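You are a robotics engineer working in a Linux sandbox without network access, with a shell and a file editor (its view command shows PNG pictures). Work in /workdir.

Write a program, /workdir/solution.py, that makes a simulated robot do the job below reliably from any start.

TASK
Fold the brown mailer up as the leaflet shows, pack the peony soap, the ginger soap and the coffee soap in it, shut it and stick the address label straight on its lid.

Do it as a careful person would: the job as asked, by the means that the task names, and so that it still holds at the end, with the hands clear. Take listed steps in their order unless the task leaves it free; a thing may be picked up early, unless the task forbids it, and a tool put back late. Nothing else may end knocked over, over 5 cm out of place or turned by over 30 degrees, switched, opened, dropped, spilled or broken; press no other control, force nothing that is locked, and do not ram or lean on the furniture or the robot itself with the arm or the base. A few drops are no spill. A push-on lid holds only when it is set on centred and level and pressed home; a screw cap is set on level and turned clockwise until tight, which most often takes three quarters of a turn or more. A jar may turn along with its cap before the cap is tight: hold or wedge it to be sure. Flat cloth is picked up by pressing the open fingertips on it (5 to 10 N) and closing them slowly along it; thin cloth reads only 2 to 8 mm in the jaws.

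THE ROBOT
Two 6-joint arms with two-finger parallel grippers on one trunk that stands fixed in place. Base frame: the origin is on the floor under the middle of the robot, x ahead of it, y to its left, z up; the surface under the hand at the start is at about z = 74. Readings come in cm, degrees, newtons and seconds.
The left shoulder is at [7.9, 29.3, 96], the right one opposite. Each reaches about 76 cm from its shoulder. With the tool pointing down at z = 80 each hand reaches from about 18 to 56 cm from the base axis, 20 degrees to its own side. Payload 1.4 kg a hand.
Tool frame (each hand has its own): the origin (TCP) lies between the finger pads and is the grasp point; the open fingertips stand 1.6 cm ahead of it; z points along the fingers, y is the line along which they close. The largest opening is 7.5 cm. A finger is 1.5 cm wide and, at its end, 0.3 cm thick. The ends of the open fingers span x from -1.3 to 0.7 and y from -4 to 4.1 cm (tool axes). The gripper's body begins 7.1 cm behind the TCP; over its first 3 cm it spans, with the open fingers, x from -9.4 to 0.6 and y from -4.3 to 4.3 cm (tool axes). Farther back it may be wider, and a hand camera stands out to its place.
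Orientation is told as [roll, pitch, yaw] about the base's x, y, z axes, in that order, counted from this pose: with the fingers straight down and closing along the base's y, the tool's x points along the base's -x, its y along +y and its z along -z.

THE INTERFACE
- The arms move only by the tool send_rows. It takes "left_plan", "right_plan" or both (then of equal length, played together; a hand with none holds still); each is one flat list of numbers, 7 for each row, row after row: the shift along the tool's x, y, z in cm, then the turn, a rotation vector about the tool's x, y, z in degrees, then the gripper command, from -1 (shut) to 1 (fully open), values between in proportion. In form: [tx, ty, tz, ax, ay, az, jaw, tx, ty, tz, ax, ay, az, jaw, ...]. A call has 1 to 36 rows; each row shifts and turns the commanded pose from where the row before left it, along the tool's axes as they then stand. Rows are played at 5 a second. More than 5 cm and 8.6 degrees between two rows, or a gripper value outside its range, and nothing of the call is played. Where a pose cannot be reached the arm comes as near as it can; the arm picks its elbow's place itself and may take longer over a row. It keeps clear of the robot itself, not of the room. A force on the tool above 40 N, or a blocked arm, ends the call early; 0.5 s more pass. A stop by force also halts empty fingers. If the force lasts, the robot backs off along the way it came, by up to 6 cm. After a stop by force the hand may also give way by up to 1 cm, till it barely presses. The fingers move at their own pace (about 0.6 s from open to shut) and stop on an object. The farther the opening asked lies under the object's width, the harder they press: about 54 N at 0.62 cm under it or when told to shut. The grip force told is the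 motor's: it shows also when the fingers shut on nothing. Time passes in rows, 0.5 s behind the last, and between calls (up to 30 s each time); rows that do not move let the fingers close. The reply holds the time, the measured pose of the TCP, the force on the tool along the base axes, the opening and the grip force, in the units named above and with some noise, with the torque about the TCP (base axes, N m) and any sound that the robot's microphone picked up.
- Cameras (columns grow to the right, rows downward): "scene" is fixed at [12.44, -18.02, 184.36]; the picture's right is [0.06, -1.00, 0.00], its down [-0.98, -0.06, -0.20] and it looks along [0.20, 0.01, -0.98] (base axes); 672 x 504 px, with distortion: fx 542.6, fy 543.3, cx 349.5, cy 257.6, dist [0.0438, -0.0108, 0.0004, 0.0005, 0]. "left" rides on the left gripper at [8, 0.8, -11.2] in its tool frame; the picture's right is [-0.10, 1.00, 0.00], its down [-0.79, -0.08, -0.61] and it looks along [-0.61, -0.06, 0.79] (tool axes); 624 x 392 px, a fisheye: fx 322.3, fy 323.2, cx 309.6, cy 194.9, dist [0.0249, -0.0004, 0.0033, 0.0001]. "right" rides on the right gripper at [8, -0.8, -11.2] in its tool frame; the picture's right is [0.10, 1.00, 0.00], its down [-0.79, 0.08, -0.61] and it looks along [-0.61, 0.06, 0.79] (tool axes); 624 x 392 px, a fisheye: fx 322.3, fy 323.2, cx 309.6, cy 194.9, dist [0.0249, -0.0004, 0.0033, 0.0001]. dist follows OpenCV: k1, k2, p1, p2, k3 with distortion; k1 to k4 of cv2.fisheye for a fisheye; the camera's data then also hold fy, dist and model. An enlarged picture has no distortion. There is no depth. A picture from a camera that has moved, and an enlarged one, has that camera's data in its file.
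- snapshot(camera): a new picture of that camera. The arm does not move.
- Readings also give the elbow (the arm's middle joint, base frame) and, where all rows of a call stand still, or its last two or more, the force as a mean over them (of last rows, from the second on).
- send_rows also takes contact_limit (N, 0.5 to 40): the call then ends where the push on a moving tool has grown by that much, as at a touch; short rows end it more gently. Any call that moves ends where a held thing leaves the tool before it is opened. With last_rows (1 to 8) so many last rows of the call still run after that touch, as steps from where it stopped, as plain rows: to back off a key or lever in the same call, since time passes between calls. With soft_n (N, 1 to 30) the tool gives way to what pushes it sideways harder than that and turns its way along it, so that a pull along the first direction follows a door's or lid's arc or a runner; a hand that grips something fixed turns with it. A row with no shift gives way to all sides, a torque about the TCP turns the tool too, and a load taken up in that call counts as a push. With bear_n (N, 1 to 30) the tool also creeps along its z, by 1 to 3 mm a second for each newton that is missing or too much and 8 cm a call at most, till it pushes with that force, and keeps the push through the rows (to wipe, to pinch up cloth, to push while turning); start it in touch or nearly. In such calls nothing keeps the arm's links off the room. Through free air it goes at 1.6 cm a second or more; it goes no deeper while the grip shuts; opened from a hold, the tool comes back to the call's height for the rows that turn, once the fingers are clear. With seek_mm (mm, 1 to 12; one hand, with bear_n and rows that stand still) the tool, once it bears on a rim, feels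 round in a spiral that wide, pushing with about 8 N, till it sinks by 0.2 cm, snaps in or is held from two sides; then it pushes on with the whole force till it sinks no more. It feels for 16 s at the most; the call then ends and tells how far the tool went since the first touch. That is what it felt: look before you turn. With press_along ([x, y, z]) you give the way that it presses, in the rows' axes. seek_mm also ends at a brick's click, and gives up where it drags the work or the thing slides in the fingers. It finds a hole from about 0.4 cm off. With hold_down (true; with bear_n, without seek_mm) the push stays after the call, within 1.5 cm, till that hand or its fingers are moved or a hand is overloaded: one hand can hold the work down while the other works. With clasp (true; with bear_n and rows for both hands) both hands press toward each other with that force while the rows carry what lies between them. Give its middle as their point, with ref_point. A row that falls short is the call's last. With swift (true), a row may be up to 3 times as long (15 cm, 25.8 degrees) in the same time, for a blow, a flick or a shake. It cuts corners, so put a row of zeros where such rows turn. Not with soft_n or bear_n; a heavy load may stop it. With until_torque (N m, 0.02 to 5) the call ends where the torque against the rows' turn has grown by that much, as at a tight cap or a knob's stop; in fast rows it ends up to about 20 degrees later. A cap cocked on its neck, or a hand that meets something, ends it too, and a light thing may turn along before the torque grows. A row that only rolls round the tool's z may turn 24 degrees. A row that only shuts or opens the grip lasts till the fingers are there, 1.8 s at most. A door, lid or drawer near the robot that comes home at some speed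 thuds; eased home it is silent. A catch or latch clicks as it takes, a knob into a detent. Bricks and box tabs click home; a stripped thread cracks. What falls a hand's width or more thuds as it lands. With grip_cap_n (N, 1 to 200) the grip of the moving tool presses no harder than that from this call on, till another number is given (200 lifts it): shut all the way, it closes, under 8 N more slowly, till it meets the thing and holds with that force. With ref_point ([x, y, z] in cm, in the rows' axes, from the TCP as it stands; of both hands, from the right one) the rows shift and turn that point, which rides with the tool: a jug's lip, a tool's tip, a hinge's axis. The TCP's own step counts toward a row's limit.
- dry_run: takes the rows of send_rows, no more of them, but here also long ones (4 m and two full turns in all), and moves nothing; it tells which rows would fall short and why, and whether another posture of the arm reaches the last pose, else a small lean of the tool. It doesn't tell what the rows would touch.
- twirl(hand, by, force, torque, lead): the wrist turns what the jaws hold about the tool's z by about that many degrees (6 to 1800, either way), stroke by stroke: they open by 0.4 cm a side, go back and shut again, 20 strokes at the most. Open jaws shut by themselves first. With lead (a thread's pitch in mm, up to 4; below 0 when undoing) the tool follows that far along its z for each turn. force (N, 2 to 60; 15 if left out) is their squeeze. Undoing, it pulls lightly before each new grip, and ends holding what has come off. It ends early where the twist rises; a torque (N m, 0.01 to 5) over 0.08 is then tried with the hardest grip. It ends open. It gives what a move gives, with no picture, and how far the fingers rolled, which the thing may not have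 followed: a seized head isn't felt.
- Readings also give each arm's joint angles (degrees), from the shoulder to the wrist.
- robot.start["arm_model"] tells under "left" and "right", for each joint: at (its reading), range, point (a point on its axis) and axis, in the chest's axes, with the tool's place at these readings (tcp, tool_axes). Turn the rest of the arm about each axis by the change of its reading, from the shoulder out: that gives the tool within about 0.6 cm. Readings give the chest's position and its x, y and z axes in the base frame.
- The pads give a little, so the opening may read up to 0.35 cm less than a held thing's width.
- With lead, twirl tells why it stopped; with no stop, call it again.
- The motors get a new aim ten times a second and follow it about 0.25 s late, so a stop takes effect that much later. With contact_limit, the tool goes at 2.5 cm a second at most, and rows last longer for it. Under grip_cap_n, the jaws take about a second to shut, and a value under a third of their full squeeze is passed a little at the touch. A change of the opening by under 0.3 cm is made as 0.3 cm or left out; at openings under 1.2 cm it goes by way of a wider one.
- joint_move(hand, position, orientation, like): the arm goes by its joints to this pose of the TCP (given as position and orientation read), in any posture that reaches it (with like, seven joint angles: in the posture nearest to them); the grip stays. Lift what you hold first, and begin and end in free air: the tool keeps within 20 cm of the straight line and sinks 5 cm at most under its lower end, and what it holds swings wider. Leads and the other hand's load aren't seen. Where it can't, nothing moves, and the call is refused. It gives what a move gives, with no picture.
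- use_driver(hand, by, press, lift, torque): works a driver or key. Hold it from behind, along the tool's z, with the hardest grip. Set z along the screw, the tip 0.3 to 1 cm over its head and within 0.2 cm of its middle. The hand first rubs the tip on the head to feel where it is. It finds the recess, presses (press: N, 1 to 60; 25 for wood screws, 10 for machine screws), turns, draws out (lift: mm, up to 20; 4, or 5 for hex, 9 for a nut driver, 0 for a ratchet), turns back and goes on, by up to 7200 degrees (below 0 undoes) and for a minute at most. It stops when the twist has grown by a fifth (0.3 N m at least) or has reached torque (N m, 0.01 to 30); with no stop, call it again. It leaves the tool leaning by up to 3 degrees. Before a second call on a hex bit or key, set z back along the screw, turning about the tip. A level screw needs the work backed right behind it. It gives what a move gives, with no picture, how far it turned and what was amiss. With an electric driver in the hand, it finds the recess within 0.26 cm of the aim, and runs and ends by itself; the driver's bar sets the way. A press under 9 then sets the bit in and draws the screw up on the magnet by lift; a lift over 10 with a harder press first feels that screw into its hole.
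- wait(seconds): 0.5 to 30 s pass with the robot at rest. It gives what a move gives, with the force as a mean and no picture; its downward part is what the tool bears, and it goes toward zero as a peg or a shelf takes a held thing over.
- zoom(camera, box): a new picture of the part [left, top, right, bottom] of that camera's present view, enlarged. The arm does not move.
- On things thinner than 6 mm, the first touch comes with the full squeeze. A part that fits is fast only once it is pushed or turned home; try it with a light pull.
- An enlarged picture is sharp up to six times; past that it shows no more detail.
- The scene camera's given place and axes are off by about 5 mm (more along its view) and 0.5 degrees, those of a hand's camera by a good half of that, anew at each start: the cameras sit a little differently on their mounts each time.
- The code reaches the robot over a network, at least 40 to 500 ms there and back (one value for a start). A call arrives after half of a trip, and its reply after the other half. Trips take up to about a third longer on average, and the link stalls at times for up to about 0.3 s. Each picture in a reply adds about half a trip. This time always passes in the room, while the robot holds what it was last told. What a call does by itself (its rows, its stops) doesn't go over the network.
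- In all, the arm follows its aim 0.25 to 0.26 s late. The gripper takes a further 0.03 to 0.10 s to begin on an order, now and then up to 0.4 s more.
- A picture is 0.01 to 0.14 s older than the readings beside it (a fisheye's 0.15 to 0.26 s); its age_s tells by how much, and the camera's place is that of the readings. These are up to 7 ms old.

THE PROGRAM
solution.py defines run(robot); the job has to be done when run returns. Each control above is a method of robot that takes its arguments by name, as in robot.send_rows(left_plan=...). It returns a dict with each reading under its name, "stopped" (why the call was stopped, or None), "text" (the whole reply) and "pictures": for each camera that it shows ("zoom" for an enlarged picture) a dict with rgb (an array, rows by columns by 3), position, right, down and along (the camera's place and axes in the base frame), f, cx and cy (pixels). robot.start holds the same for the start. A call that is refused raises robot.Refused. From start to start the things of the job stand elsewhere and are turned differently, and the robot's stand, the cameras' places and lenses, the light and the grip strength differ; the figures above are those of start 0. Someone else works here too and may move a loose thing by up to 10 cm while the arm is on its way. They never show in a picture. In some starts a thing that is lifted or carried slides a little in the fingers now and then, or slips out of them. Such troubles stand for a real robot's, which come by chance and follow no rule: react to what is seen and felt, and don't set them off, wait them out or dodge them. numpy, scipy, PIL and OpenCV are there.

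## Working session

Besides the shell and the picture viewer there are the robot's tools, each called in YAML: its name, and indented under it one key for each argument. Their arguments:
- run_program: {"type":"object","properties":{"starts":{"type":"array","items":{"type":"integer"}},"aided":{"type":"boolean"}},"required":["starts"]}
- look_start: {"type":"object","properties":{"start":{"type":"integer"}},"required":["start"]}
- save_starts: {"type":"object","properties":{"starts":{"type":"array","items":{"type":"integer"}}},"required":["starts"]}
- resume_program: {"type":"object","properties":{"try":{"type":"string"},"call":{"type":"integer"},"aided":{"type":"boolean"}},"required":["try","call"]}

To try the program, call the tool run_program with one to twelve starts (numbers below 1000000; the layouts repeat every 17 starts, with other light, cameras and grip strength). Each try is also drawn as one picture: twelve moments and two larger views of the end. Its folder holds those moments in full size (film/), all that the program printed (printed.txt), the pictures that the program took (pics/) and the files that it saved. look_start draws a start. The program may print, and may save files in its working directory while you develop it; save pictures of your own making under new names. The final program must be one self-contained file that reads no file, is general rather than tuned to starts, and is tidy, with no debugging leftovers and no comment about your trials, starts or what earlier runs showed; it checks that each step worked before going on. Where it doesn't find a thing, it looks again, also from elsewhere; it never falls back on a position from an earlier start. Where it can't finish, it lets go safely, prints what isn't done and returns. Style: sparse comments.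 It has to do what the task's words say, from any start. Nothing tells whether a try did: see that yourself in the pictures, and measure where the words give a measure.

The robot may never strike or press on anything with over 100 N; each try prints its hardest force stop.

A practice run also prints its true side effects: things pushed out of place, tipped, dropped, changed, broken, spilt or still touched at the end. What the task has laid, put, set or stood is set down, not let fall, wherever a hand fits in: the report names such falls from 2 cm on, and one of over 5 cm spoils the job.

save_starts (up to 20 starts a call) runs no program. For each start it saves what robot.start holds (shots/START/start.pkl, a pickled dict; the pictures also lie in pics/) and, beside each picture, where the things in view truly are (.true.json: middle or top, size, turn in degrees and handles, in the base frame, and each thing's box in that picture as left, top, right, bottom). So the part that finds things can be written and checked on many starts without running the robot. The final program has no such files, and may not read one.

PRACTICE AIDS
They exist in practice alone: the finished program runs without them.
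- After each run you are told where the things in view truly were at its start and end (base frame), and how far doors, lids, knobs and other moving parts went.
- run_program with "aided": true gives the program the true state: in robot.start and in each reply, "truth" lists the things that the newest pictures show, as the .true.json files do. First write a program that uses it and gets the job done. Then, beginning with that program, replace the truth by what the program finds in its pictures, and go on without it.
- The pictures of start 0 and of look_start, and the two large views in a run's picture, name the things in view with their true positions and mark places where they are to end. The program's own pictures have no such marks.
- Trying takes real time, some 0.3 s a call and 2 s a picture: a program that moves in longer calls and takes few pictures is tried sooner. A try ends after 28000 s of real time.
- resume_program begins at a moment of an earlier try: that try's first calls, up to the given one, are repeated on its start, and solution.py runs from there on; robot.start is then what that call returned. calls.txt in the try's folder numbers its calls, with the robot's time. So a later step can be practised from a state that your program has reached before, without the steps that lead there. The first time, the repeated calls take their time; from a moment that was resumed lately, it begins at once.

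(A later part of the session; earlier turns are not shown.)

```bash
cd /workdir && sed -n 1,235p src/k_fold.py
```

```text
CREASE_LENGTH = {"front": 21, "back": 21, "lid": 19.5, "tuck": 18.4, "side": 11.6, "wing": 10.5, "ear": 6.25}


def set_by(angle):
    """The angle to which a crease springs back after being bent so far."""
    return max(0.0, 0.6 * (angle - 15))


def resistance(kind, angle, rest):
    """The torque (N cm) that holds a crease at an angle, given the angle at which it rests."""
    peak = max(angle, max(rest, 0) / 0.6 + 15)
    share = max(0.0, angle - set_by(peak)) / (peak - set_by(peak))
    return CREASE_LENGTH[kind] * np.interp(peak, (30, 55), (3.2, 1.7)) * share


def pushing(frame, edge, outward, R, finger, depth, force=0.0, away=None, opening=5.0):
    """The step in which a finger lies against the outer face of a panel, depth inside a point of its edge.

    While the panel is still low the finger also bears on that edge, to carry it by friction.
    """
    edge = apply(frame, (*edge, CARD / 2))
    along, push = frame[:3, :3] @ vec(*outward, 0), frame[:3, 2]
    slant = min(0, wrap(atan2(R[:, 2] @ push, -R[:, 2] @ along) - 60) + 60)
    down, side = push * sin(slant) - along * cos(slant), push * cos(slant) + along * sin(slant)
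    away = max(-1.0, slant / 35) if away is None else away
    tip = edge + min(depth, (edge[2] - 0.6) / max(0.1, -down[2]) if slant else depth) * down - (0.25 + away) * side
    bearing = (force > 0) * np.interp(slant, (-35, -10), (2.5 + 0.5 * force, 0))
    return touch(tip, R, opening, finger, force * push - bearing * along)


def land(job, steps):
    """Brings hands down gently until they press as their steps say."""
    job.move({h: [lifted(s, 1.5 * EZ), lifted(s, 0.8 * EZ)] for h, s in steps.items()}, speed=8, rest=1)
    job.arms.settle(*steps)
    job.move({h: [lifted(s, z * EZ) for z in (0.4, 0.1, -0.2)] + [lifted(s, 0).toward(s, x) for x in (0.3, 0.6, 1)]
              for h, s in steps.items()})


def stand_back(job):
    job.travel(both(PARK))


class Pry(Task):
    """Clamps a flap between a fingertip in its crease and one beyond its edge and rolls it up, till it stays up enough.

    A way is the hand, a point of the crease, the direction of the flap and the hand's posture.
    """

    tries = 7

    def __init__(self, name, kind, length, angle, enough, ways):
        self.name, self.kind, self.length, self.angle, self.enough, self.ways = name, kind, length, angle, enough, ways
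        self.trouble = f"the {name} flap would not lift"
        self.clamp = max(13, 1.9 * resistance(kind, 15, 0) / length)

    def rolled(self, way, angle, opening, press=0.0, offset=(0, 0)):
        _, hinge, outward, R = way
        outward = vec(*outward, 0)
        tip = vec(*hinge, CARD) + offset[0] * outward + offset[1] * EZ
        return touch(tip, rot(np.cross(outward, EZ), angle - 2) @ R, opening, -np.sign(R[:, 1] @ outward), -press * EZ)

    def down(self, way):
        return self.rolled(way, -0.3, min(OPEN, self.length + 1.2), offset=(-0.35, 0))

    def keys(self, way):
        steps = self.down(way), lifted(self.down(way), 7 * EZ), self.rolled(way, self.angle, self.length)
        return [(way[0], step) for step in steps]

    def done(self, job):
        return job.angles[self.name] > self.enough

    def attempt(self, job, way):
        hand, rest, down = way[0], job.angles[self.name], self.down(way)
        press = 18 + 2 * (self.tries % 3)

        def clamped(angle):
            step = self.rolled(way, angle, self.length - 0.3, np.interp(angle, (15, 35), (press, 0.9 * self.clamp)))
            step.opening -= 0.3 + min(angle / 10, 1)
            return step

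        job.rest(OTHER[hand])
        job.travel({hand: lifted(down, (2.5 + self.length * sin(rest)) * EZ)})
        if not job.look(hand) or norm(job.step(hand).T[:2, 3] - down.T[:2, 3]) > 2:
            return
        turns = [a for a in (0, 0, 1, 2, 4, 7, *sweep(10, self.angle, 5)) if a < 25 or job.margin(hand, clamped(a)) > 2]
        land(job, {hand: Step(down.T, down.opening, (0, 0, -12))})
        job.move({hand: Step(down.T, self.length - 0.4, (0, 0, -12))}, rest=5, grip_cap_n=20)
        S(job, 'clamp', [hand])
        job.move({hand: [clamped(a) for a in turns]}, grip_cap_n=self.clamp)
        S(job, 'rolled', [hand])
        if self.kind == "front" and rest < 8:
            loose = [self.rolled(way, a, OPEN, 0.9 * self.clamp) for a in (turns[-1], turns[-1], 3)]
            job.move({hand: loose + [clamped(a) for a in (3, 3, 3, *turns[4:])]})
        job.move({hand: [self.rolled(way, turns[-1], OPEN, offset=(0, 0.3)), self.rolled(way, 27, OPEN, offset=(0, 2)),
                         lifted(down, 7 * EZ, OPEN)]}, rest=2, grip_cap_n=200)
        job.track.may_have_moved(0.4, 1.5)
        job.measure(hand, self.name, np.arange(0, 46, 3))


def pry_front():
    ways = [(hand, (-HALF_X, y), (-1, 0), tilted(-90, lean, -90)) for hand in HANDS for y in (6, -3.5) for lean in (12, 20, 27)]
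    return Pry("front", "front", WALL, 48, 17, ways)


def sideways(side, x, y, leans):
    return [(hand, (x, sign * y), (0, sign), tilted(0, lean, 0))
            for hand, sign in ((side, 1), (OTHER[side], -1)) for lean in leans]


def pry_side(side):
    return Pry(side + " inner", "side", INNER_END - INNER_Y, 60, 18, sideways(side, 0, INNER_Y, (10, 18, 26)))


def pry_back_ear(side):
    return Pry(side + " back ear", "ear", EAR_END - EAR_Y, 55, 14, sideways(side, 8.6, EAR_Y, (15, 22, 28)))


class PushOver(Task):
    """Folds a raised flap right over with one finger, so that it springs back to upright, while the other hand holds the base.

    A way is the hand, its posture and the other hand's step.
    """

    apart = 18.5

    def __init__(self, name, kind, edge, outward, angle, depth, enough, ways):
        self.name, self.kind, self.edge, self.outward, self.angle, self.depth = name, kind, edge, outward, angle, depth
        self.enough, self.ways, self.trouble = enough, ways, f"the {name} would not stand up"

    def step(self, way, angle, force=0.0, away=None):
        hand, R, _ = way
        name = own(hand, self.name)
        return pushing(fold({name: angle})[name], self.edge, self.outward, R, np.sign(R[:, 1] @ vec(*self.outward, 0)),
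                       self.depth, force, away)

    def keys(self, way):
        steps = [lifted(self.step(way, 20), 6 * EZ)] + [self.step(way, a) for a in (20, 90, self.angle)]
        return [(way[0], step) for step in steps] + [(OTHER[way[0]], lifted(way[2], z * EZ)) for z in (0, 8)]

    def done(self, job):
        return job.angles[self.name] > self.enough

    def attempt(self, job, way):
        hand, _, hold = way
        rest, end = job.angles[self.name], self.angle
        lever = np.subtract(self.edge, PANELS[own(hand, self.name)][1]) @ self.outward - self.depth

        def bracing(push):
            brace = hold.placed(np.eye(4))
            brace.load[:2] -= 0.8 * push.load[:2] * (1, -1)
            return brace

        stand_back(job)
        job.travel({OTHER[hand]: lifted(hold, 3 * EZ)})
        if not job.look(*HANDS):
            return
        land(job, {OTHER[hand]: hold})
        start = self.step(way, rest, away=0.8)
        job.travel({hand: lifted(start, 4 * EZ)})
        job.move({hand: lifted(start, 0.2 * EZ)}, speed=8, rest=1)
        job.arms.settle(hand)
        arc = [self.step(way, a, 0.1 + resistance(self.kind, a, rest) / np.interp(a, (65, 120), (lever + self.depth, lever)))
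               for a in (rest, rest, *sweep(rest, max(rest, 60), 5), *sweep(max(rest, 60) + 10, end))]
        job.move({hand: arc, OTHER[hand]: [bracing(step) for step in arc]}, speed=8, rest=1)
        S(job, 'over', [hand])
        job.move({hand: [self.step(way, end + 4, x * resistance(self.kind, end, rest) / lever) for x in (1.8, 2.6, 3.3)]}, rest=1)
        back = [self.step(way, a, resistance(self.kind, a, set_by(end)) / lever, 0.0) for a in sweep(end, set_by(end), 15)]
        clear = self.step(way, set_by(end) - 8, away=1.0)
        job.move({hand: back + [clear, lifted(clear, 5 * EZ)]}, speed=12)
        stand_back(job)
        job.track.may_have_moved(0.5, 2)
        ears = [h + " front ear" for h in HANDS if self.name == "front"]
        job.look(*HANDS, shapes=[{self.name: a, **dict.fromkeys(ears, np.interp(a, (65, 90), (0, -45)))}
                                 for a in np.arange(0, 100, 4)])


def on_base(x, lean, opening, yaw=0):
    return touch((x, 5.5, CARD), tilted(yaw, lean, yaw), opening, force=(0, 0, -22))


def stand_front():
    ways = [(hand, rot(EY, -lean) @ tilted(-90, 27, -90), on_base(3.8, holder, OPEN))
            for holder in (5, 14) for hand in HANDS for lean in (23, 30)]
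    return PushOver("front", "front", (-HALF_X - WALL, 6.5), (-1, 0), 170, 1.8, 72, ways)


def stand_back_ear(side):
    holders = on_base(1, 5, 5), on_base(1, 14, 5), on_base(1.5, 22, 5, -60), on_base(1.5, 30, 5, -60)
    ways = [(side, rot(EY, -lean) @ tilted(0, 30, -50), holder) for holder in holders for lean in (0, 8, 15)]
    return PushOver(side + " back ear", "ear", (8.7, EAR_END), (0, 1), 168, 1.6, 78, ways)


def on_front(angle, y, height, force=(0, 0, 0), opening=0.0, lean=20):
    """The step that has the front wall between the fingertips, at a height along the wall."""
    wall = fold({"front": angle})["front"]
    return touch(apply(wall, (-HALF_X - height, y, CARD / 2)), rot(EY, angle - 90) @ tilted(-90, lean, -90), opening, force=force)


def behind_front_ear(angle, force=0.0, away=0.0):
    ear = fold({"front": 88, "left front ear": angle})["left front ear"]
    behind = np.interp(angle, (-45, 0, 40, 90), (3.0, 2.4, 1.7, 0.45)) + away
    return touch(apply(ear, (-HALF_X - 3.8, EAR_Y + 3.4, CARD / 2 - behind)), tilted(0, 12, -90), 0, force=force * ear[:3, 2])


class TurnInFrontEar(Task):
    """Swings an ear of the standing front wall inward, while the other hand holds that wall."""

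    def __init__(self, side):
        self.hand, self.name, self.trouble = side, side + " front ear", f"the {side} front ear would not stay in"

    def keys(self, way):
        ear = [lifted(behind_front_ear(-45), 7 * EZ)] + [behind_front_ear(a) for a in (-45, 60, 172)]
        return [(self.hand, step) for step in ear] + [(OTHER[self.hand], on_front(88, 5.5, z)) for z in (4.3, 9)]

    def done(self, job):
        return job.angles[self.name] > 78

    def attempt(self, job, way):
        hand, holder = self.hand, OTHER[self.hand]
        wall, rest = job.angles["front"], job.angles[self.name]
        stand_back(job)
        job.travel({holder: on_front(wall, 5.5, 9, opening=3)})
        job.move({holder: on_front(wall, 5.5, 4.3, opening=3)}, speed=10, rest=1)
        job.arms.grip({holder: 0})
        job.move({holder: on_front(88, 5.5, 4.3, (0, 0, -10))}, speed=5, rest=1)
        start = behind_front_ear(rest, away=1.0)
        job.travel({hand: lifted(start, 5 * EZ)})
        job.move({hand: start}, speed=10, rest=1)
        job.move({hand: [behind_front_ear(a, resistance("ear", a, rest) / 3.0) for a in sweep(rest, 172)]}, speed=8, rest=1)
        S(job, 'over')
        back = [behind_front_ear(a, resistance("ear", a, 93) / 3.4) for a in sweep(170, 93, 15)]
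        clear = behind_front_ear(85, away=0.8)
        job.move({hand: back + [clear, lifted(clear, 5 * EZ)]}, speed=12)
```

```bash
cd /workdir; ls runs | tail -15; ls runs/102_start82; cmp solution.py src_2315/final_solution.py && echo same
```

```text
099_start71
099_start72
099_start73
099_start74
099_start75
102_start76
102_start77
102_start78
102_start79
102_start80
102_start81
102_start82
102_start83
102_start84
102_start89
calls.txt
film.png
printed.txt
solution.py
same
```

View /workdir/runs/102_start82/film.png

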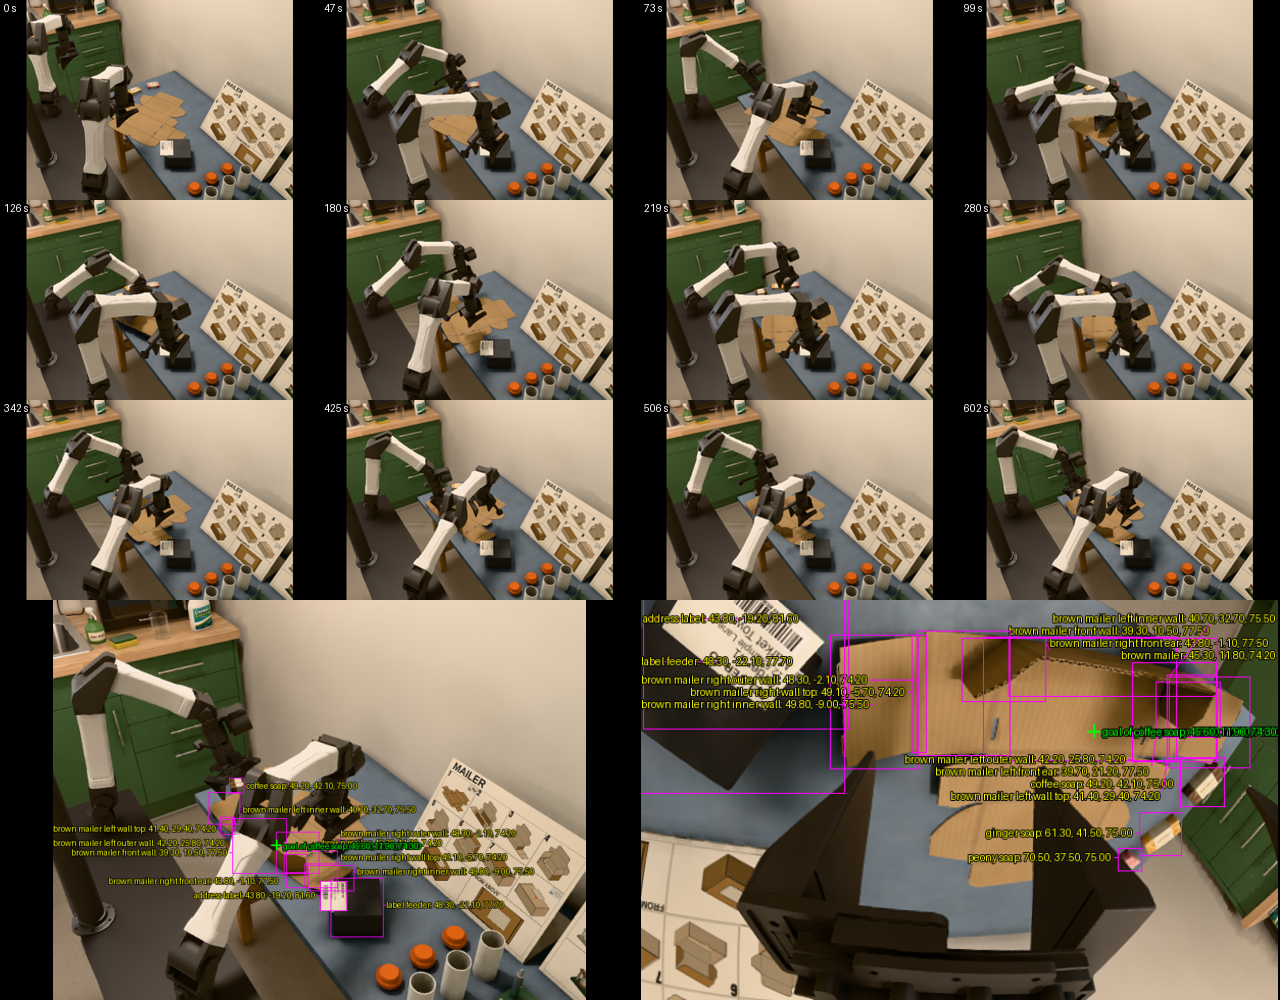

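```bash
cd /workdir; cat > endv.py <<'E'
import sys
from PIL import Image, ImageDraw
import glob
fs=sorted(glob.glob('runs/%s_start*/film.png'%sys.argv[1]))
ims=[]
for f in fs:
    im=Image.open(f).convert('RGB')
    a=im.crop((960,400,1280,600)).resize((480,300),Image.LANCZOS)
    ImageDraw.Draw(a).text((200,2),f.split('/')[1],fill='yellow')
    ims.append(a)
W=3
out=Image.new('RGB',(480*W,300*((len(ims)+W-1)//W)))
for i,a in enumerate(ims): out.paste(a,(480*(i%W),300*(i//W)))
out.save('/tmp/endv.png')
E
python3 endv.py 102; cat runs/102_start82/printed.txt | head -30; tail -n 3 runs/102_start*/printed.txt; sed -n 1,400p runs/102_start82/calls.txt | cut -c1-150 | tail -130
```

```text
Stopped: the right front ear would not stay in.
Not done: folding the mailer, packing the peony soap, packing the ginger soap, packing the coffee soap, shutting the lid, sticking the label on.
==> runs/102_start76/printed.txt <==
The mailer is folded, packed, shut and labelled.

==> runs/102_start77/printed.txt <==
The mailer is folded, packed, shut and labelled.

==> runs/102_start78/printed.txt <==
The mailer is folded, packed, shut and labelled.

==> runs/102_start79/printed.txt <==
The mailer is folded, packed, shut and labelled.

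==> runs/102_start80/printed.txt <==
The mailer is folded, packed, shut and labelled.

==> runs/102_start81/printed.txt <==
The mailer is folded, packed, shut and labelled.

==> runs/102_start82/printed.txt <==
Stopped: the right front ear would not stay in.
Not done: folding the mailer, packing the peony soap, packing the ginger soap, packing the coffee soap, shutting the lid, sticking the label on.

==> runs/102_start83/printed.txt <==
The mailer is folded, packed, shut and labelled.

==> runs/102_start84/printed.txt <==
The mailer is folded, packed, shut and labelled.

==> runs/102_start89/printed.txt <==
The mailer is folded, packed, shut and labelled.
127 311.0 s snapshot
128 324.6 s send_rows
129 324.8 s snapshot
130 325.1 s snapshot
131 327.5 s send_rows
132 329.0 s send_rows
133 333.3 s send_rows
134 335.9 s send_rows
135 336.0 s snapshot
136 336.3 s snapshot
137 341.2 s send_rows
138 341.4 s snapshot
139 341.7 s snapshot
140 344.1 s send_rows
141 345.6 s send_rows
142 348.3 s send_rows
143 350.7 s send_rows
144 350.9 s snapshot
145 351.1 s snapshot
146 358.4 s send_rows
147 362.3 s send_rows
148 362.5 s snapshot
149 362.8 s snapshot
150 364.6 s send_rows
151 366.5 s send_rows
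152 369.1 s send_rows
153 370.6 s send_rows
154 371.7 s send_rows
155 377.3 s send_rows
156 378.9 s send_rows
157 382.5 s send_rows
158 387.4 s send_rows
159 387.6 s snapshot
160 387.9 s snapshot
161 393.7 s send_rows
162 395.2 s send_rows
163 396.3 s send_rows
164 397.6 s send_rows
165 401.4 s send_rows
166 402.9 s send_rows
167 408.4 s send_rows
168 411.3 s send_rows
169 413.2 s send_rows
170 417.0 s send_rows
171 417.1 s snapshot
172 417.4 s snapshot
173 422.6 s send_rows
174 424.9 s send_rows
175 426.4 s send_rows
176 427.5 s send_rows
177 428.6 s send_rows
178 432.3 s send_rows
179 433.8 s send_rows
180 439.4 s send_rows
181 442.4 s send_rows
182 444.3 s send_rows
183 448.1 s send_rows
184 448.3 s snapshot
185 448.6 s snapshot
186 456.8 s send_rows
187 457.0 s snapshot
188 457.3 s snapshot
189 459.7 s send_rows
190 461.2 s send_rows
191 463.9 s send_rows
192 466.3 s send_rows
193 466.5 s snapshot
194 466.8 s snapshot
195 473.4 s send_rows
196 475.7 s send_rows
197 477.2 s send_rows
198 478.3 s send_rows
199 479.4 s send_rows
200 483.1 s send_rows
201 484.6 s send_rows
202 488.4 s send_rows
203 491.3 s send_rows
204 493.2 s send_rows
205 496.8 s send_rows
206 497.0 s snapshot
207 497.3 s snapshot
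208 505.8 s send_rows
209 506.0 s snapshot
210 506.3 s snapshot
211 508.8 s send_rows
212 510.3 s send_rows
213 513.1 s send_rows
214 515.4 s send_rows
215 515.6 s snapshot
216 515.9 s snapshot
217 523.2 s send_rows
218 525.6 s send_rows
219 527.1 s send_rows
220 528.1 s send_rows
221 529.2 s send_rows
222 533.0 s send_rows
223 534.5 s send_rows
224 538.2 s send_rows
225 541.2 s send_rows
226 543.1 s send_rows
227 546.9 s send_rows
228 547.1 s snapshot
229 547.4 s snapshot
230 555.3 s send_rows
231 555.5 s snapshot
232 555.8 s snapshot
233 558.2 s send_rows
234 559.7 s send_rows
235 562.6 s send_rows
236 564.9 s send_rows
237 565.1 s snapshot
238 565.4 s snapshot
239 572.3 s send_rows
240 574.6 s send_rows
241 576.1 s send_rows
242 577.2 s send_rows
243 578.3 s send_rows
244 582.0 s send_rows
245 583.5 s send_rows
246 587.2 s send_rows
247 590.3 s send_rows
248 592.2 s send_rows
249 593.8 s send_rows
250 594.8 s joint_move
251 595.0 s snapshot
252 595.3 s snapshot
253 597.6 s joint_move
254 598.5 s joint_move
255 600.6 s send_rows
256 601.9 s send_rows
```

View /tmp/endv.png

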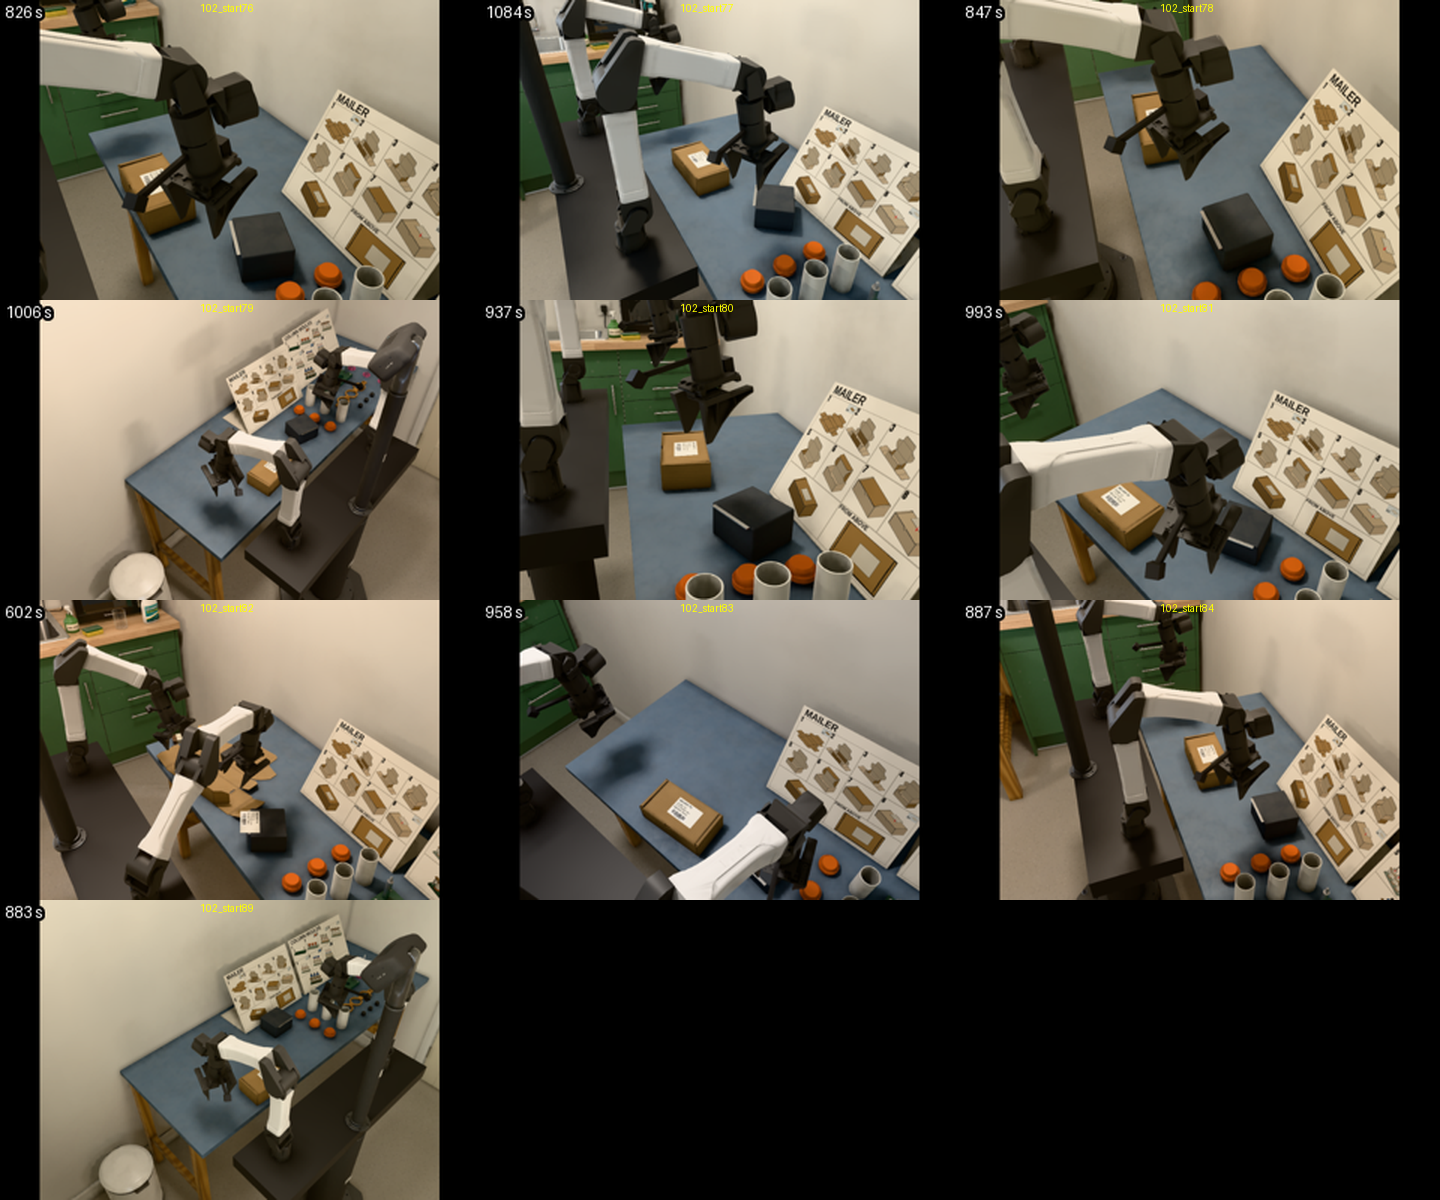

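```bash
cd /workdir; python3 - <<'E'
from PIL import Image, ImageDraw
ims=[]
for s in (76,77,78,79,80,81,83,84,89):
    im=Image.open(f'runs/102_start{s}/film.png').convert('RGB')
    a=im.crop((0,600,1280,1000)).resize((960,300),Image.LANCZOS)
    ImageDraw.Draw(a).text((2,2),str(s),fill='yellow')
    ims.append(a)
out=Image.new('RGB',(1920,1500))
for i,a in enumerate(ims): out.paste(a,(960*(i%2),300*(i//2)))
out.save('/tmp/endv2.png')
E
wc -l src/*.py; cat src/k_fold.py
```

```text
   144 src/a_geom.py
    27 src/b_camera.py
   336 src/c_robot.py
   144 src/d_mailer.py
   323 src/e_track.py
   150 src/f_find.py
    59 src/g_room.py
   229 src/h_job.py
   189 src/i_move.py
   363 src/j_soap.py
   420 src/k_fold.py
   217 src/l_shut.py
   156 src/m_label.py
    78 src/y_main.py
  2835 total


CREASE_LENGTH = {"front": 21, "back": 21, "lid": 19.5, "tuck": 18.4, "side": 11.6, "wing": 10.5, "ear": 6.25}


def set_by(angle):
    """The angle to which a crease springs back after being bent so far."""
    return max(0.0, 0.6 * (angle - 15))


def resistance(kind, angle, rest):
    """The torque (N cm) that holds a crease at an angle, given the angle at which it rests."""
    peak = max(angle, max(rest, 0) / 0.6 + 15)
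    share = max(0.0, angle - set_by(peak)) / (peak - set_by(peak))
    return CREASE_LENGTH[kind] * np.interp(peak, (30, 55), (3.2, 1.7)) * share


def pushing(frame, edge, outward, R, finger, depth, force=0.0, away=None, opening=5.0):
    """The step in which a finger lies against the outer face of a panel, depth inside a point of its edge.

    While the panel is still low the finger also bears on that edge, to carry it by friction.
    """
    edge = apply(frame, (*edge, CARD / 2))
    along, push = frame[:3, :3] @ vec(*outward, 0), frame[:3, 2]
    slant = min(0, wrap(atan2(R[:, 2] @ push, -R[:, 2] @ along) - 60) + 60)
    down, side = push * sin(slant) - along * cos(slant), push * cos(slant) + along * sin(slant)
    away = max(-1.0, slant / 35) if away is None else away
    tip = edge + min(depth, (edge[2] - 0.6) / max(0.1, -down[2]) if slant else depth) * down - (0.25 + away) * side
    bearing = (force > 0) * np.interp(slant, (-35, -10), (2.5 + 0.5 * force, 0))
    return touch(tip, R, opening, finger, force * push - bearing * along)


def land(job, steps):
    """Brings hands down gently until they press as their steps say."""
    job.move({h: [lifted(s, 1.5 * EZ), lifted(s, 0.8 * EZ)] for h, s in steps.items()}, speed=8, rest=1)
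    job.arms.settle(*steps)
    job.move({h: [lifted(s, z * EZ) for z in (0.4, 0.1, -0.2)] + [lifted(s, 0).toward(s, x) for x in (0.3, 0.6, 1)]
              for h, s in steps.items()})


def stand_back(job):
    job.travel(both(PARK))


class Pry(Task):
    """Clamps a flap between a fingertip in its crease and one beyond its edge and rolls it up, till it stays up enough.

    A way is the hand, a point of the crease, the direction of the flap and the hand's posture.
    """

    tries = 7

    def __init__(self, name, kind, length, angle, enough, ways):
        self.name, self.kind, self.length, self.angle, self.enough, self.ways = name, kind, length, angle, enough, ways
        self.trouble = f"the {name} flap would not lift"
        self.clamp = max(13, 1.9 * resistance(kind, 15, 0) / length)

    def rolled(self, way, angle, opening, press=0.0, offset=(0, 0)):
        _, hinge, outward, R = way
        outward = vec(*outward, 0)
        tip = vec(*hinge, CARD) + offset[0] * outward + offset[1] * EZ
        return touch(tip, rot(np.cross(outward, EZ), angle - 2) @ R, opening, -np.sign(R[:, 1] @ outward), -press * EZ)

    def down(self, way):
        return self.rolled(way, -0.3, min(OPEN, self.length + 1.2), offset=(-0.35, 0))

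    def keys(self, way):
        steps = self.down(way), lifted(self.down(way), 7 * EZ), self.rolled(way, self.angle, self.length)
        return [(way[0], step) for step in steps]

    def done(self, job):
        return job.angles[self.name] > self.enough

    def attempt(self, job, way):
        hand, rest, down = way[0], job.angles[self.name], self.down(way)
        press = 18 + 2 * (self.tries % 3)

        def clamped(angle):
            step = self.rolled(way, angle, self.length - 0.3, np.interp(angle, (15, 35), (press, 0.9 * self.clamp)))
            step.opening -= 0.3 + min(angle / 10, 1)
            return step

        job.rest(OTHER[hand])
        job.travel({hand: lifted(down, (2.5 + self.length * sin(rest)) * EZ)})
        if not job.look(hand) or norm(job.step(hand).T[:2, 3] - down.T[:2, 3]) > 2:
            return
        turns = [a for a in (0, 0, 1, 2, 4, 7, *sweep(10, self.angle, 5)) if a < 25 or job.margin(hand, clamped(a)) > 2]
        land(job, {hand: Step(down.T, down.opening, (0, 0, -12))})
        job.move({hand: Step(down.T, self.length - 0.4, (0, 0, -12))}, rest=5, grip_cap_n=20)
        S(job, 'clamp', [hand])
        job.move({hand: [clamped(a) for a in turns]}, grip_cap_n=self.clamp)
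        S(job, 'rolled', [hand])
        if self.kind == "front" and rest < 8:
            loose = [self.rolled(way, a, OPEN, 0.9 * self.clamp) for a in (turns[-1], turns[-1], 3)]
            job.move({hand: loose + [clamped(a) for a in (3, 3, 3, *turns[4:])]})
        job.move({hand: [self.rolled(way, turns[-1], OPEN, offset=(0, 0.3)), self.rolled(way, 27, OPEN, offset=(0, 2)),
                         lifted(down, 7 * EZ, OPEN)]}, rest=2, grip_cap_n=200)
        job.track.may_have_moved(0.4, 1.5)
        job.measure(hand, self.name, np.arange(0, 46, 3))


def pry_front():
    ways = [(hand, (-HALF_X, y), (-1, 0), tilted(-90, lean, -90)) for hand in HANDS for y in (6, -3.5) for lean in (12, 20, 27)]
    return Pry("front", "front", WALL, 48, 17, ways)


def sideways(side, x, y, leans):
    return [(hand, (x, sign * y), (0, sign), tilted(0, lean, 0))
            for hand, sign in ((side, 1), (OTHER[side], -1)) for lean in leans]


def pry_side(side):
    return Pry(side + " inner", "side", INNER_END - INNER_Y, 60, 18, sideways(side, 0, INNER_Y, (10, 18, 26)))


def pry_back_ear(side):
    return Pry(side + " back ear", "ear", EAR_END - EAR_Y, 55, 14, sideways(side, 8.6, EAR_Y, (15, 22, 28)))


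class PushOver(Task):
    """Folds a raised flap right over with one finger, so that it springs back to upright, while the other hand holds the base.

    A way is the hand, its posture and the other hand's step.
    """

    apart = 18.5

    def __init__(self, name, kind, edge, outward, angle, depth, enough, ways):
        self.name, self.kind, self.edge, self.outward, self.angle, self.depth = name, kind, edge, outward, angle, depth
        self.enough, self.ways, self.trouble = enough, ways, f"the {name} would not stand up"

    def step(self, way, angle, force=0.0, away=None):
        hand, R, _ = way
        name = own(hand, self.name)
        return pushing(fold({name: angle})[name], self.edge, self.outward, R, np.sign(R[:, 1] @ vec(*self.outward, 0)),
                       self.depth, force, away)

    def keys(self, way):
        steps = [lifted(self.step(way, 20), 6 * EZ)] + [self.step(way, a) for a in (20, 90, self.angle)]
        return [(way[0], step) for step in steps] + [(OTHER[way[0]], lifted(way[2], z * EZ)) for z in (0, 8)]

    def done(self, job):
        return job.angles[self.name] > self.enough

    def attempt(self, job, way):
        hand, _, hold = way
        rest, end = job.angles[self.name], self.angle
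        lever = np.subtract(self.edge, PANELS[own(hand, self.name)][1]) @ self.outward - self.depth

        def bracing(push):
            brace = hold.placed(np.eye(4))
            brace.load[:2] -= 0.8 * push.load[:2] * (1, -1)
            return brace

        stand_back(job)
        job.travel({OTHER[hand]: lifted(hold, 3 * EZ)})
        if not job.look(*HANDS):
            return
        land(job, {OTHER[hand]: hold})
        start = self.step(way, rest, away=0.8)
        job.travel({hand: lifted(start, 4 * EZ)})
        job.move({hand: lifted(start, 0.2 * EZ)}, speed=8, rest=1)
        job.arms.settle(hand)
        arc = [self.step(way, a, 0.1 + resistance(self.kind, a, rest) / np.interp(a, (65, 120), (lever + self.depth, lever)))
               for a in (rest, rest, *sweep(rest, max(rest, 60), 5), *sweep(max(rest, 60) + 10, end))]
        job.move({hand: arc, OTHER[hand]: [bracing(step) for step in arc]}, speed=8, rest=1)
        S(job, 'over', [hand])
        job.move({hand: [self.step(way, end + 4, x * resistance(self.kind, end, rest) / lever) for x in (1.8, 2.6, 3.3)]}, rest=1)
        back = [self.step(way, a, resistance(self.kind, a, set_by(end)) / lever, 0.0) for a in sweep(end, set_by(end), 15)]
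        clear = self.step(way, set_by(end) - 8, away=1.0)
        job.move({hand: back + [clear, lifted(clear, 5 * EZ)]}, speed=12)
        stand_back(job)
        job.track.may_have_moved(0.5, 2)
        ears = [h + " front ear" for h in HANDS if self.name == "front"]
        job.look(*HANDS, shapes=[{self.name: a, **dict.fromkeys(ears, np.interp(a, (65, 90), (0, -45)))}
                                 for a in np.arange(0, 100, 4)])


def on_base(x, lean, opening, yaw=0):
    return touch((x, 5.5, CARD), tilted(yaw, lean, yaw), opening, force=(0, 0, -22))


def stand_front():
    ways = [(hand, rot(EY, -lean) @ tilted(-90, 27, -90), on_base(3.8, holder, OPEN))
            for holder in (5, 14) for hand in HANDS for lean in (23, 30)]
    return PushOver("front", "front", (-HALF_X - WALL, 6.5), (-1, 0), 170, 1.8, 72, ways)


def stand_back_ear(side):
    holders = on_base(1, 5, 5), on_base(1, 14, 5), on_base(1.5, 22, 5, -60), on_base(1.5, 30, 5, -60)
    ways = [(side, rot(EY, -lean) @ tilted(0, 30, -50), holder) for holder in holders for lean in (0, 8, 15)]
    return PushOver(side + " back ear", "ear", (8.7, EAR_END), (0, 1), 168, 1.6, 78, ways)


def on_front(angle, y, height, force=(0, 0, 0), opening=0.0, lean=20):
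    """The step that has the front wall between the fingertips, at a height along the wall."""
    wall = fold({"front": angle})["front"]
    return touch(apply(wall, (-HALF_X - height, y, CARD / 2)), rot(EY, angle - 90) @ tilted(-90, lean, -90), opening, force=force)


def behind_front_ear(angle, force=0.0, away=0.0):
    ear = fold({"front": 88, "left front ear": angle})["left front ear"]
    behind = np.interp(angle, (-45, 0, 40, 90), (3.0, 2.4, 1.7, 0.45)) + away
    return touch(apply(ear, (-HALF_X - 3.8, EAR_Y + 3.4, CARD / 2 - behind)), tilted(0, 12, -90), 0, force=force * ear[:3, 2])


class TurnInFrontEar(Task):
    """Swings an ear of the standing front wall inward, while the other hand holds that wall."""

    def __init__(self, side):
        self.hand, self.name, self.trouble = side, side + " front ear", f"the {side} front ear would not stay in"

    def keys(self, way):
        ear = [lifted(behind_front_ear(-45), 7 * EZ)] + [behind_front_ear(a) for a in (-45, 60, 172)]
        return [(self.hand, step) for step in ear] + [(OTHER[self.hand], on_front(88, 5.5, z)) for z in (4.3, 9)]

    def done(self, job):
        return job.angles[self.name] > 78

    def attempt(self, job, way):
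        hand, holder = self.hand, OTHER[self.hand]
        wall, rest = job.angles["front"], job.angles[self.name]
        stand_back(job)
        job.travel({holder: on_front(wall, 5.5, 9, opening=3)})
        job.move({holder: on_front(wall, 5.5, 4.3, opening=3)}, speed=10, rest=1)
        job.arms.grip({holder: 0})
        job.move({holder: on_front(88, 5.5, 4.3, (0, 0, -10))}, speed=5, rest=1)
        start = behind_front_ear(rest, away=1.0)
        job.travel({hand: lifted(start, 5 * EZ)})
        job.move({hand: start}, speed=10, rest=1)
        job.move({hand: [behind_front_ear(a, resistance("ear", a, rest) / 3.0) for a in sweep(rest, 172)]}, speed=8, rest=1)
        S(job, 'over')
        back = [behind_front_ear(a, resistance("ear", a, 93) / 3.4) for a in sweep(170, 93, 15)]
        clear = behind_front_ear(85, away=0.8)
        job.move({hand: back + [clear, lifted(clear, 5 * EZ)]}, speed=12)
        job.move({holder: [on_front(wall, 5.5, z, opening=opening) for z, opening in ((4.3, 0), (4.3, 3), (9, 3))]}, speed=12)
        stand_back(job)
        job.track.may_have_moved(0.5, 2)
        job.look(*HANDS, shapes=[{self.name: a} for a in np.arange(-52, 100, 6)])


def on_back_ear(stage, angle, opening=0.0, press=0.0):
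    """The step that has a standing back ear between the fingers: taken at one angle of the back wall, turned to another."""
    _, start, _, lean = stage
    along, out = (np.interp(start, (0, 29, 58), values) for values in ((2.8, 2.6, 3.7), (2.7, 2.4, 3.0)))
    tip = apply(fold({"back": start, "left back ear": 90})["left back ear"], (HALF_X + along, EAR_Y + out, CARD / 2))
    hinge = vec(HALF_X, EAR_Y, CARD / 2)
    T = turn_about(hinge, -EY, angle - start) @ touch(tip, tilted(0, max(lean, start - 55), 0)).T
    torque = resistance("back", angle, 0) if press else 0
    return Step(T, opening, -press * EZ, apply(inv(T), hinge), -torque * EY)


def stages_of(way, rest):
    """Hand, first and last angle and lean for each stage of raising the back wall."""
    hands, shares, leans = zip(*way)
    angles = rest + (87 - rest) * vec(0, *shares)
    return list(zip(hands, angles, angles[1:], leans))


def raise_back(job, stages, held):
    """Lifts the back wall by its ears, hand over hand. The last hand goes on holding it, and with it the blank."""
    job.travel({stage[0]: lifted(on_back_ear(stage, stage[1], 3.5), 5 * EZ) for stage in stages[:2 - held]})
    for stage in stages:
        hand, start, end, _ = stage
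        job.move({hand: [lifted(on_back_ear(stage, start, 3.5), 5 * EZ), on_back_ear(stage, start, 3.5)]}, speed=12, rest=1)
        job.arms.settle(hand)
        job.arms.grip({hand: 0})
        if held:
            holder = job.step(OTHER[hand])
            free, shares = Step(holder.T, 3.5), (0.3, 0.6, 0.9, 1)
            job.move({hand: [on_back_ear(stage, start).toward(on_back_ear(stage, start, press=14), x) for x in shares],
                      OTHER[hand]: [holder.toward(Step(holder.T, 0), x) for x in shares] + [free] * 3 + [backed(free, 5)]},
                     speed=12)
        job.move({hand: [on_back_ear(stage, a, press=15) for a in (start, *sweep(start, end, 6))]}, rest=1)
        S(job, 'raised', [hand])
        held = True
    job.travel({"left": lifted(OVERSEE, vec(2, 2, -1), 0)})
    job.track.may_have_moved(0.8, 1.5)
    job.track.expect({"back": 87}, 5)
    return job.measure("left", "back", np.arange(30, 94, 4))


def roll_side(job, hand):
    """Carries a side wall up, rolls its inner wall over the ears and presses on the top till the tabs click."""
    low = min(2.0, 0.3 + 3.3 * sin(job.angles[hand + " inner"]))
    start = at_side(25.1, low, 45, 12, 0)
    job.travel({hand: lifted(start, 0.7 * EY + 5 * EZ)})
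    job.move({hand: [lifted(start, 0.7 * EY + 2 * EZ), start]}, speed=8, rest=1)
    job.arms.settle(hand)
    job.move({hand: [at_side(23.2, low, 45, 12, 0), at_side(19.9, 1.7, 45, 12, 0)]}, speed=6, rest=1)
    arc = []
    for a in sweep(14, 104, 6):
        reach = np.interp(a, (14, 50, 104), (9.2, 8.9, 8.3))
        lean, opening = np.interp(a, (14, 85), (12, 38)), np.interp(a, (35, 75), (0, 4.5))
        arc.append(at_side(HALF_Y + reach * cos(a), 0.14 + reach * sin(a), 45, lean, opening,
                           resistance("side", a - 8, 0) / 10 * vec(-sin(a), cos(a))))
    job.move({hand: arc}, speed=8, rest=1)
    S(job, 'arc', [hand], -1)
    job.move({hand: [at_side(6.9, 8.0, 35, 39, 4.9, (-2, -3)), at_side(6.2, 6.1, 15, 41, 5.0, (-2, -4)),
                     at_side(6.7, 4.3, 5, 44, 4.4, (-2, -3))]}, speed=5, rest=1)
    S(job, 'roll', [hand], -1)
    job.arms.sounds = ""
    job.move({hand: [at_side(8.0, 3.2, 0, 46, 3.0, (-2, -3)), astride_side(2.6, 1.5, 1), astride_side(2.0, 1.3, 5)]}, speed=5)
    S(job, 'roll', [hand], -1)


def feel_side(job, hand):
    """Pinches a side wall and sets the estimate of the box by the hand, which has yielded to it."""
    job.move({hand: [astride_side(1.7, 0, 5)] * 4})
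    S(job, 'felt', [hand], -1)
    grasp = lifted(astride_side(1.7, 0), 0.15 * EY).mirrored(SIDE[hand]).T
    job.track.place = on_table(*spot_of(job.arms[hand].at @ inv(grasp)))


def press_top(job, hand, press, out=0.3, spread=0.0):
    """Sets the inner wall's tabs over their slots, without pinching, presses on the top of the side and lets it slip on."""
    def pressing(opening, force):
        step = astride_side(1.7, opening, force).placed(pose(out * EY))
        step.load += Step(step.T, force=spread * EY).load
        return step

    job.move({hand: [astride_side(1.7, 1.4, 6)] * 2 + [pressing(0.98, x) for x in (6, 6, *sweep(6, press, 5))]}, rest=2)
    S(job, 'press', [hand], -1)
    tab(job, hand)
    job.move({hand: [astride_side(1.7, 1.35, x) for x in (press, press, *sweep(press, 8, 12))]})
    S(job, 'release', [hand], -1)


def lock_side(job, hand):
    """Works the top of a side down, gently at first, till its tabs click, and seats it."""
    gentle = [(14, 0.3), (14, 0), (14, 0, 4), (16, 0.3, 3), (16, 0, 5)]
    for manner in gentle + [(24, 0.3), (30, 0.1), (32, 0.45), (18, 0.1, 4), (32, 0)]:
        press_top(job, hand, *manner)
        if job.arms.sounds.count("click") >= 2:
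            press_top(job, hand, 24)
            job.locked.append(hand)
            job.track.expect({name: 90 for name in BOX if name.startswith(hand)}, 0.3)
            job.track.expect({"front": 89.5, "back": 89.5}, 1)
            break
    job.move({hand: astride_side(1.7, 1.35, 3)}, rest=1)


def seat_again(job, hand, press):
    """Presses down a locked side that the hand has been holding, as the pinch tends to lift its top."""
    job.move({hand: [Step(job.at(hand), 0), astride_side(2.6, 1.4), astride_side(2.0, 1.4, 3)]}, speed=5)
    press_top(job, hand, press)
    job.move({hand: astride_side(1.7, 1.35, 3)}, rest=1)


def side_keys(hand):
    return [(hand, step) for step in (at_side(25.8, 8, 45, 12, 0), at_side(25.8, 2, 45, 12, 0), at_side(25.1, 1.2, 45, 12, 0),
                                      at_side(8.8, 8.2, 45, 38, 4.5), at_side(6.2, 6.1, 15, 41, 5), astride_side(1.7, 1.3),
                                      astride_side(9.5, 3.5), lifted(astride_side(7, 1.3), -6 * EX))]


def close_side(job, hand):
    """Rolls and locks a side while the other hand holds the box; where the tabs don't take, it begins again."""
    for _ in range(3):
        roll_side(job, hand)
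        feel_side(job, hand)
        lock_side(job, hand)
        let_go(job, [hand])
        if hand in job.locked:
            return
        job.travel({hand: lifted(OVERSEE, vec(2, 4, 1), 0)})
        job.track.may_have_moved(0.5, 2)
        job.look(hand, shapes=[{hand + " outer": outer, hand + " top": top, hand + " inner": inner}
                               for outer in (0, 20, 35, 50, 65) for top in (0, 20, 40) for inner in (25, 65)])


class FirstSide(Task):
    """Raises the back wall and locks the left side over the ears."""

    trouble, overhang = "the left side did not lock", 2.0
    ways = [[("right", 1 / 3, lean), ("left", 2 / 3, 3), ("right", 1, 3)] for lean in (3, 9)]
    ways += [[("left", 0.55, first), ("right", 1, second)] for first in (-12, -5) for second in (0, 6)]

    def keys(self, way):
        return side_keys("left") + [(stage[0], step) for stage in stages_of(way, 0) for step in (
            lifted(on_back_ear(stage, stage[1], 3.5), 5 * EZ), on_back_ear(stage, stage[1]), on_back_ear(stage, stage[2]))]

    def done(self, job):
        return "left" in job.locked

    def attempt(self, job, way):
        stand_back(job)
        angle = raise_back(job, stages_of(way, job.angles["back"]), False)
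        for _ in range(2):
            if angle < 80:
                angle = raise_back(job, stages_of([("left", 0.5, 3), ("right", 1, 3)], angle), True)
        if angle >= 80:
            close_side(job, "left")
        let_go(job, ["right"], by=vec(-4, 0, 7))
        if not self.done(job):
            raise Failed(self.trouble)
        oversee(job)


class SecondSide(Task):
    """Locks the right side, while the left hand holds the box by its finished wall."""

    trouble, tries = "the right side did not lock", 2
    shape = {name: angle for name, angle in BOX.items() if name not in ("right outer", "right top", "right inner")}

    def keys(self, way):
        return side_keys("right") + [("left", astride_side(z, 3)) for z in (1.7, 9.5)]

    def done(self, job):
        return "right" in job.locked

    def attempt(self, job, way):
        job.travel({"right": OVERSEE})
        if take_wall(job, "left"):
            job.move({"left": Step(job.at("left"), 0, -12 * EZ, (0.4, 0, -4))}, rest=2)
            job.track.may_have_moved(0.4, 1.5)
            job.look("right")
            close_side(job, "right")
            seat_again(job, "left", 26)
        let_go(job, ["left"])
        oversee(job)
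```

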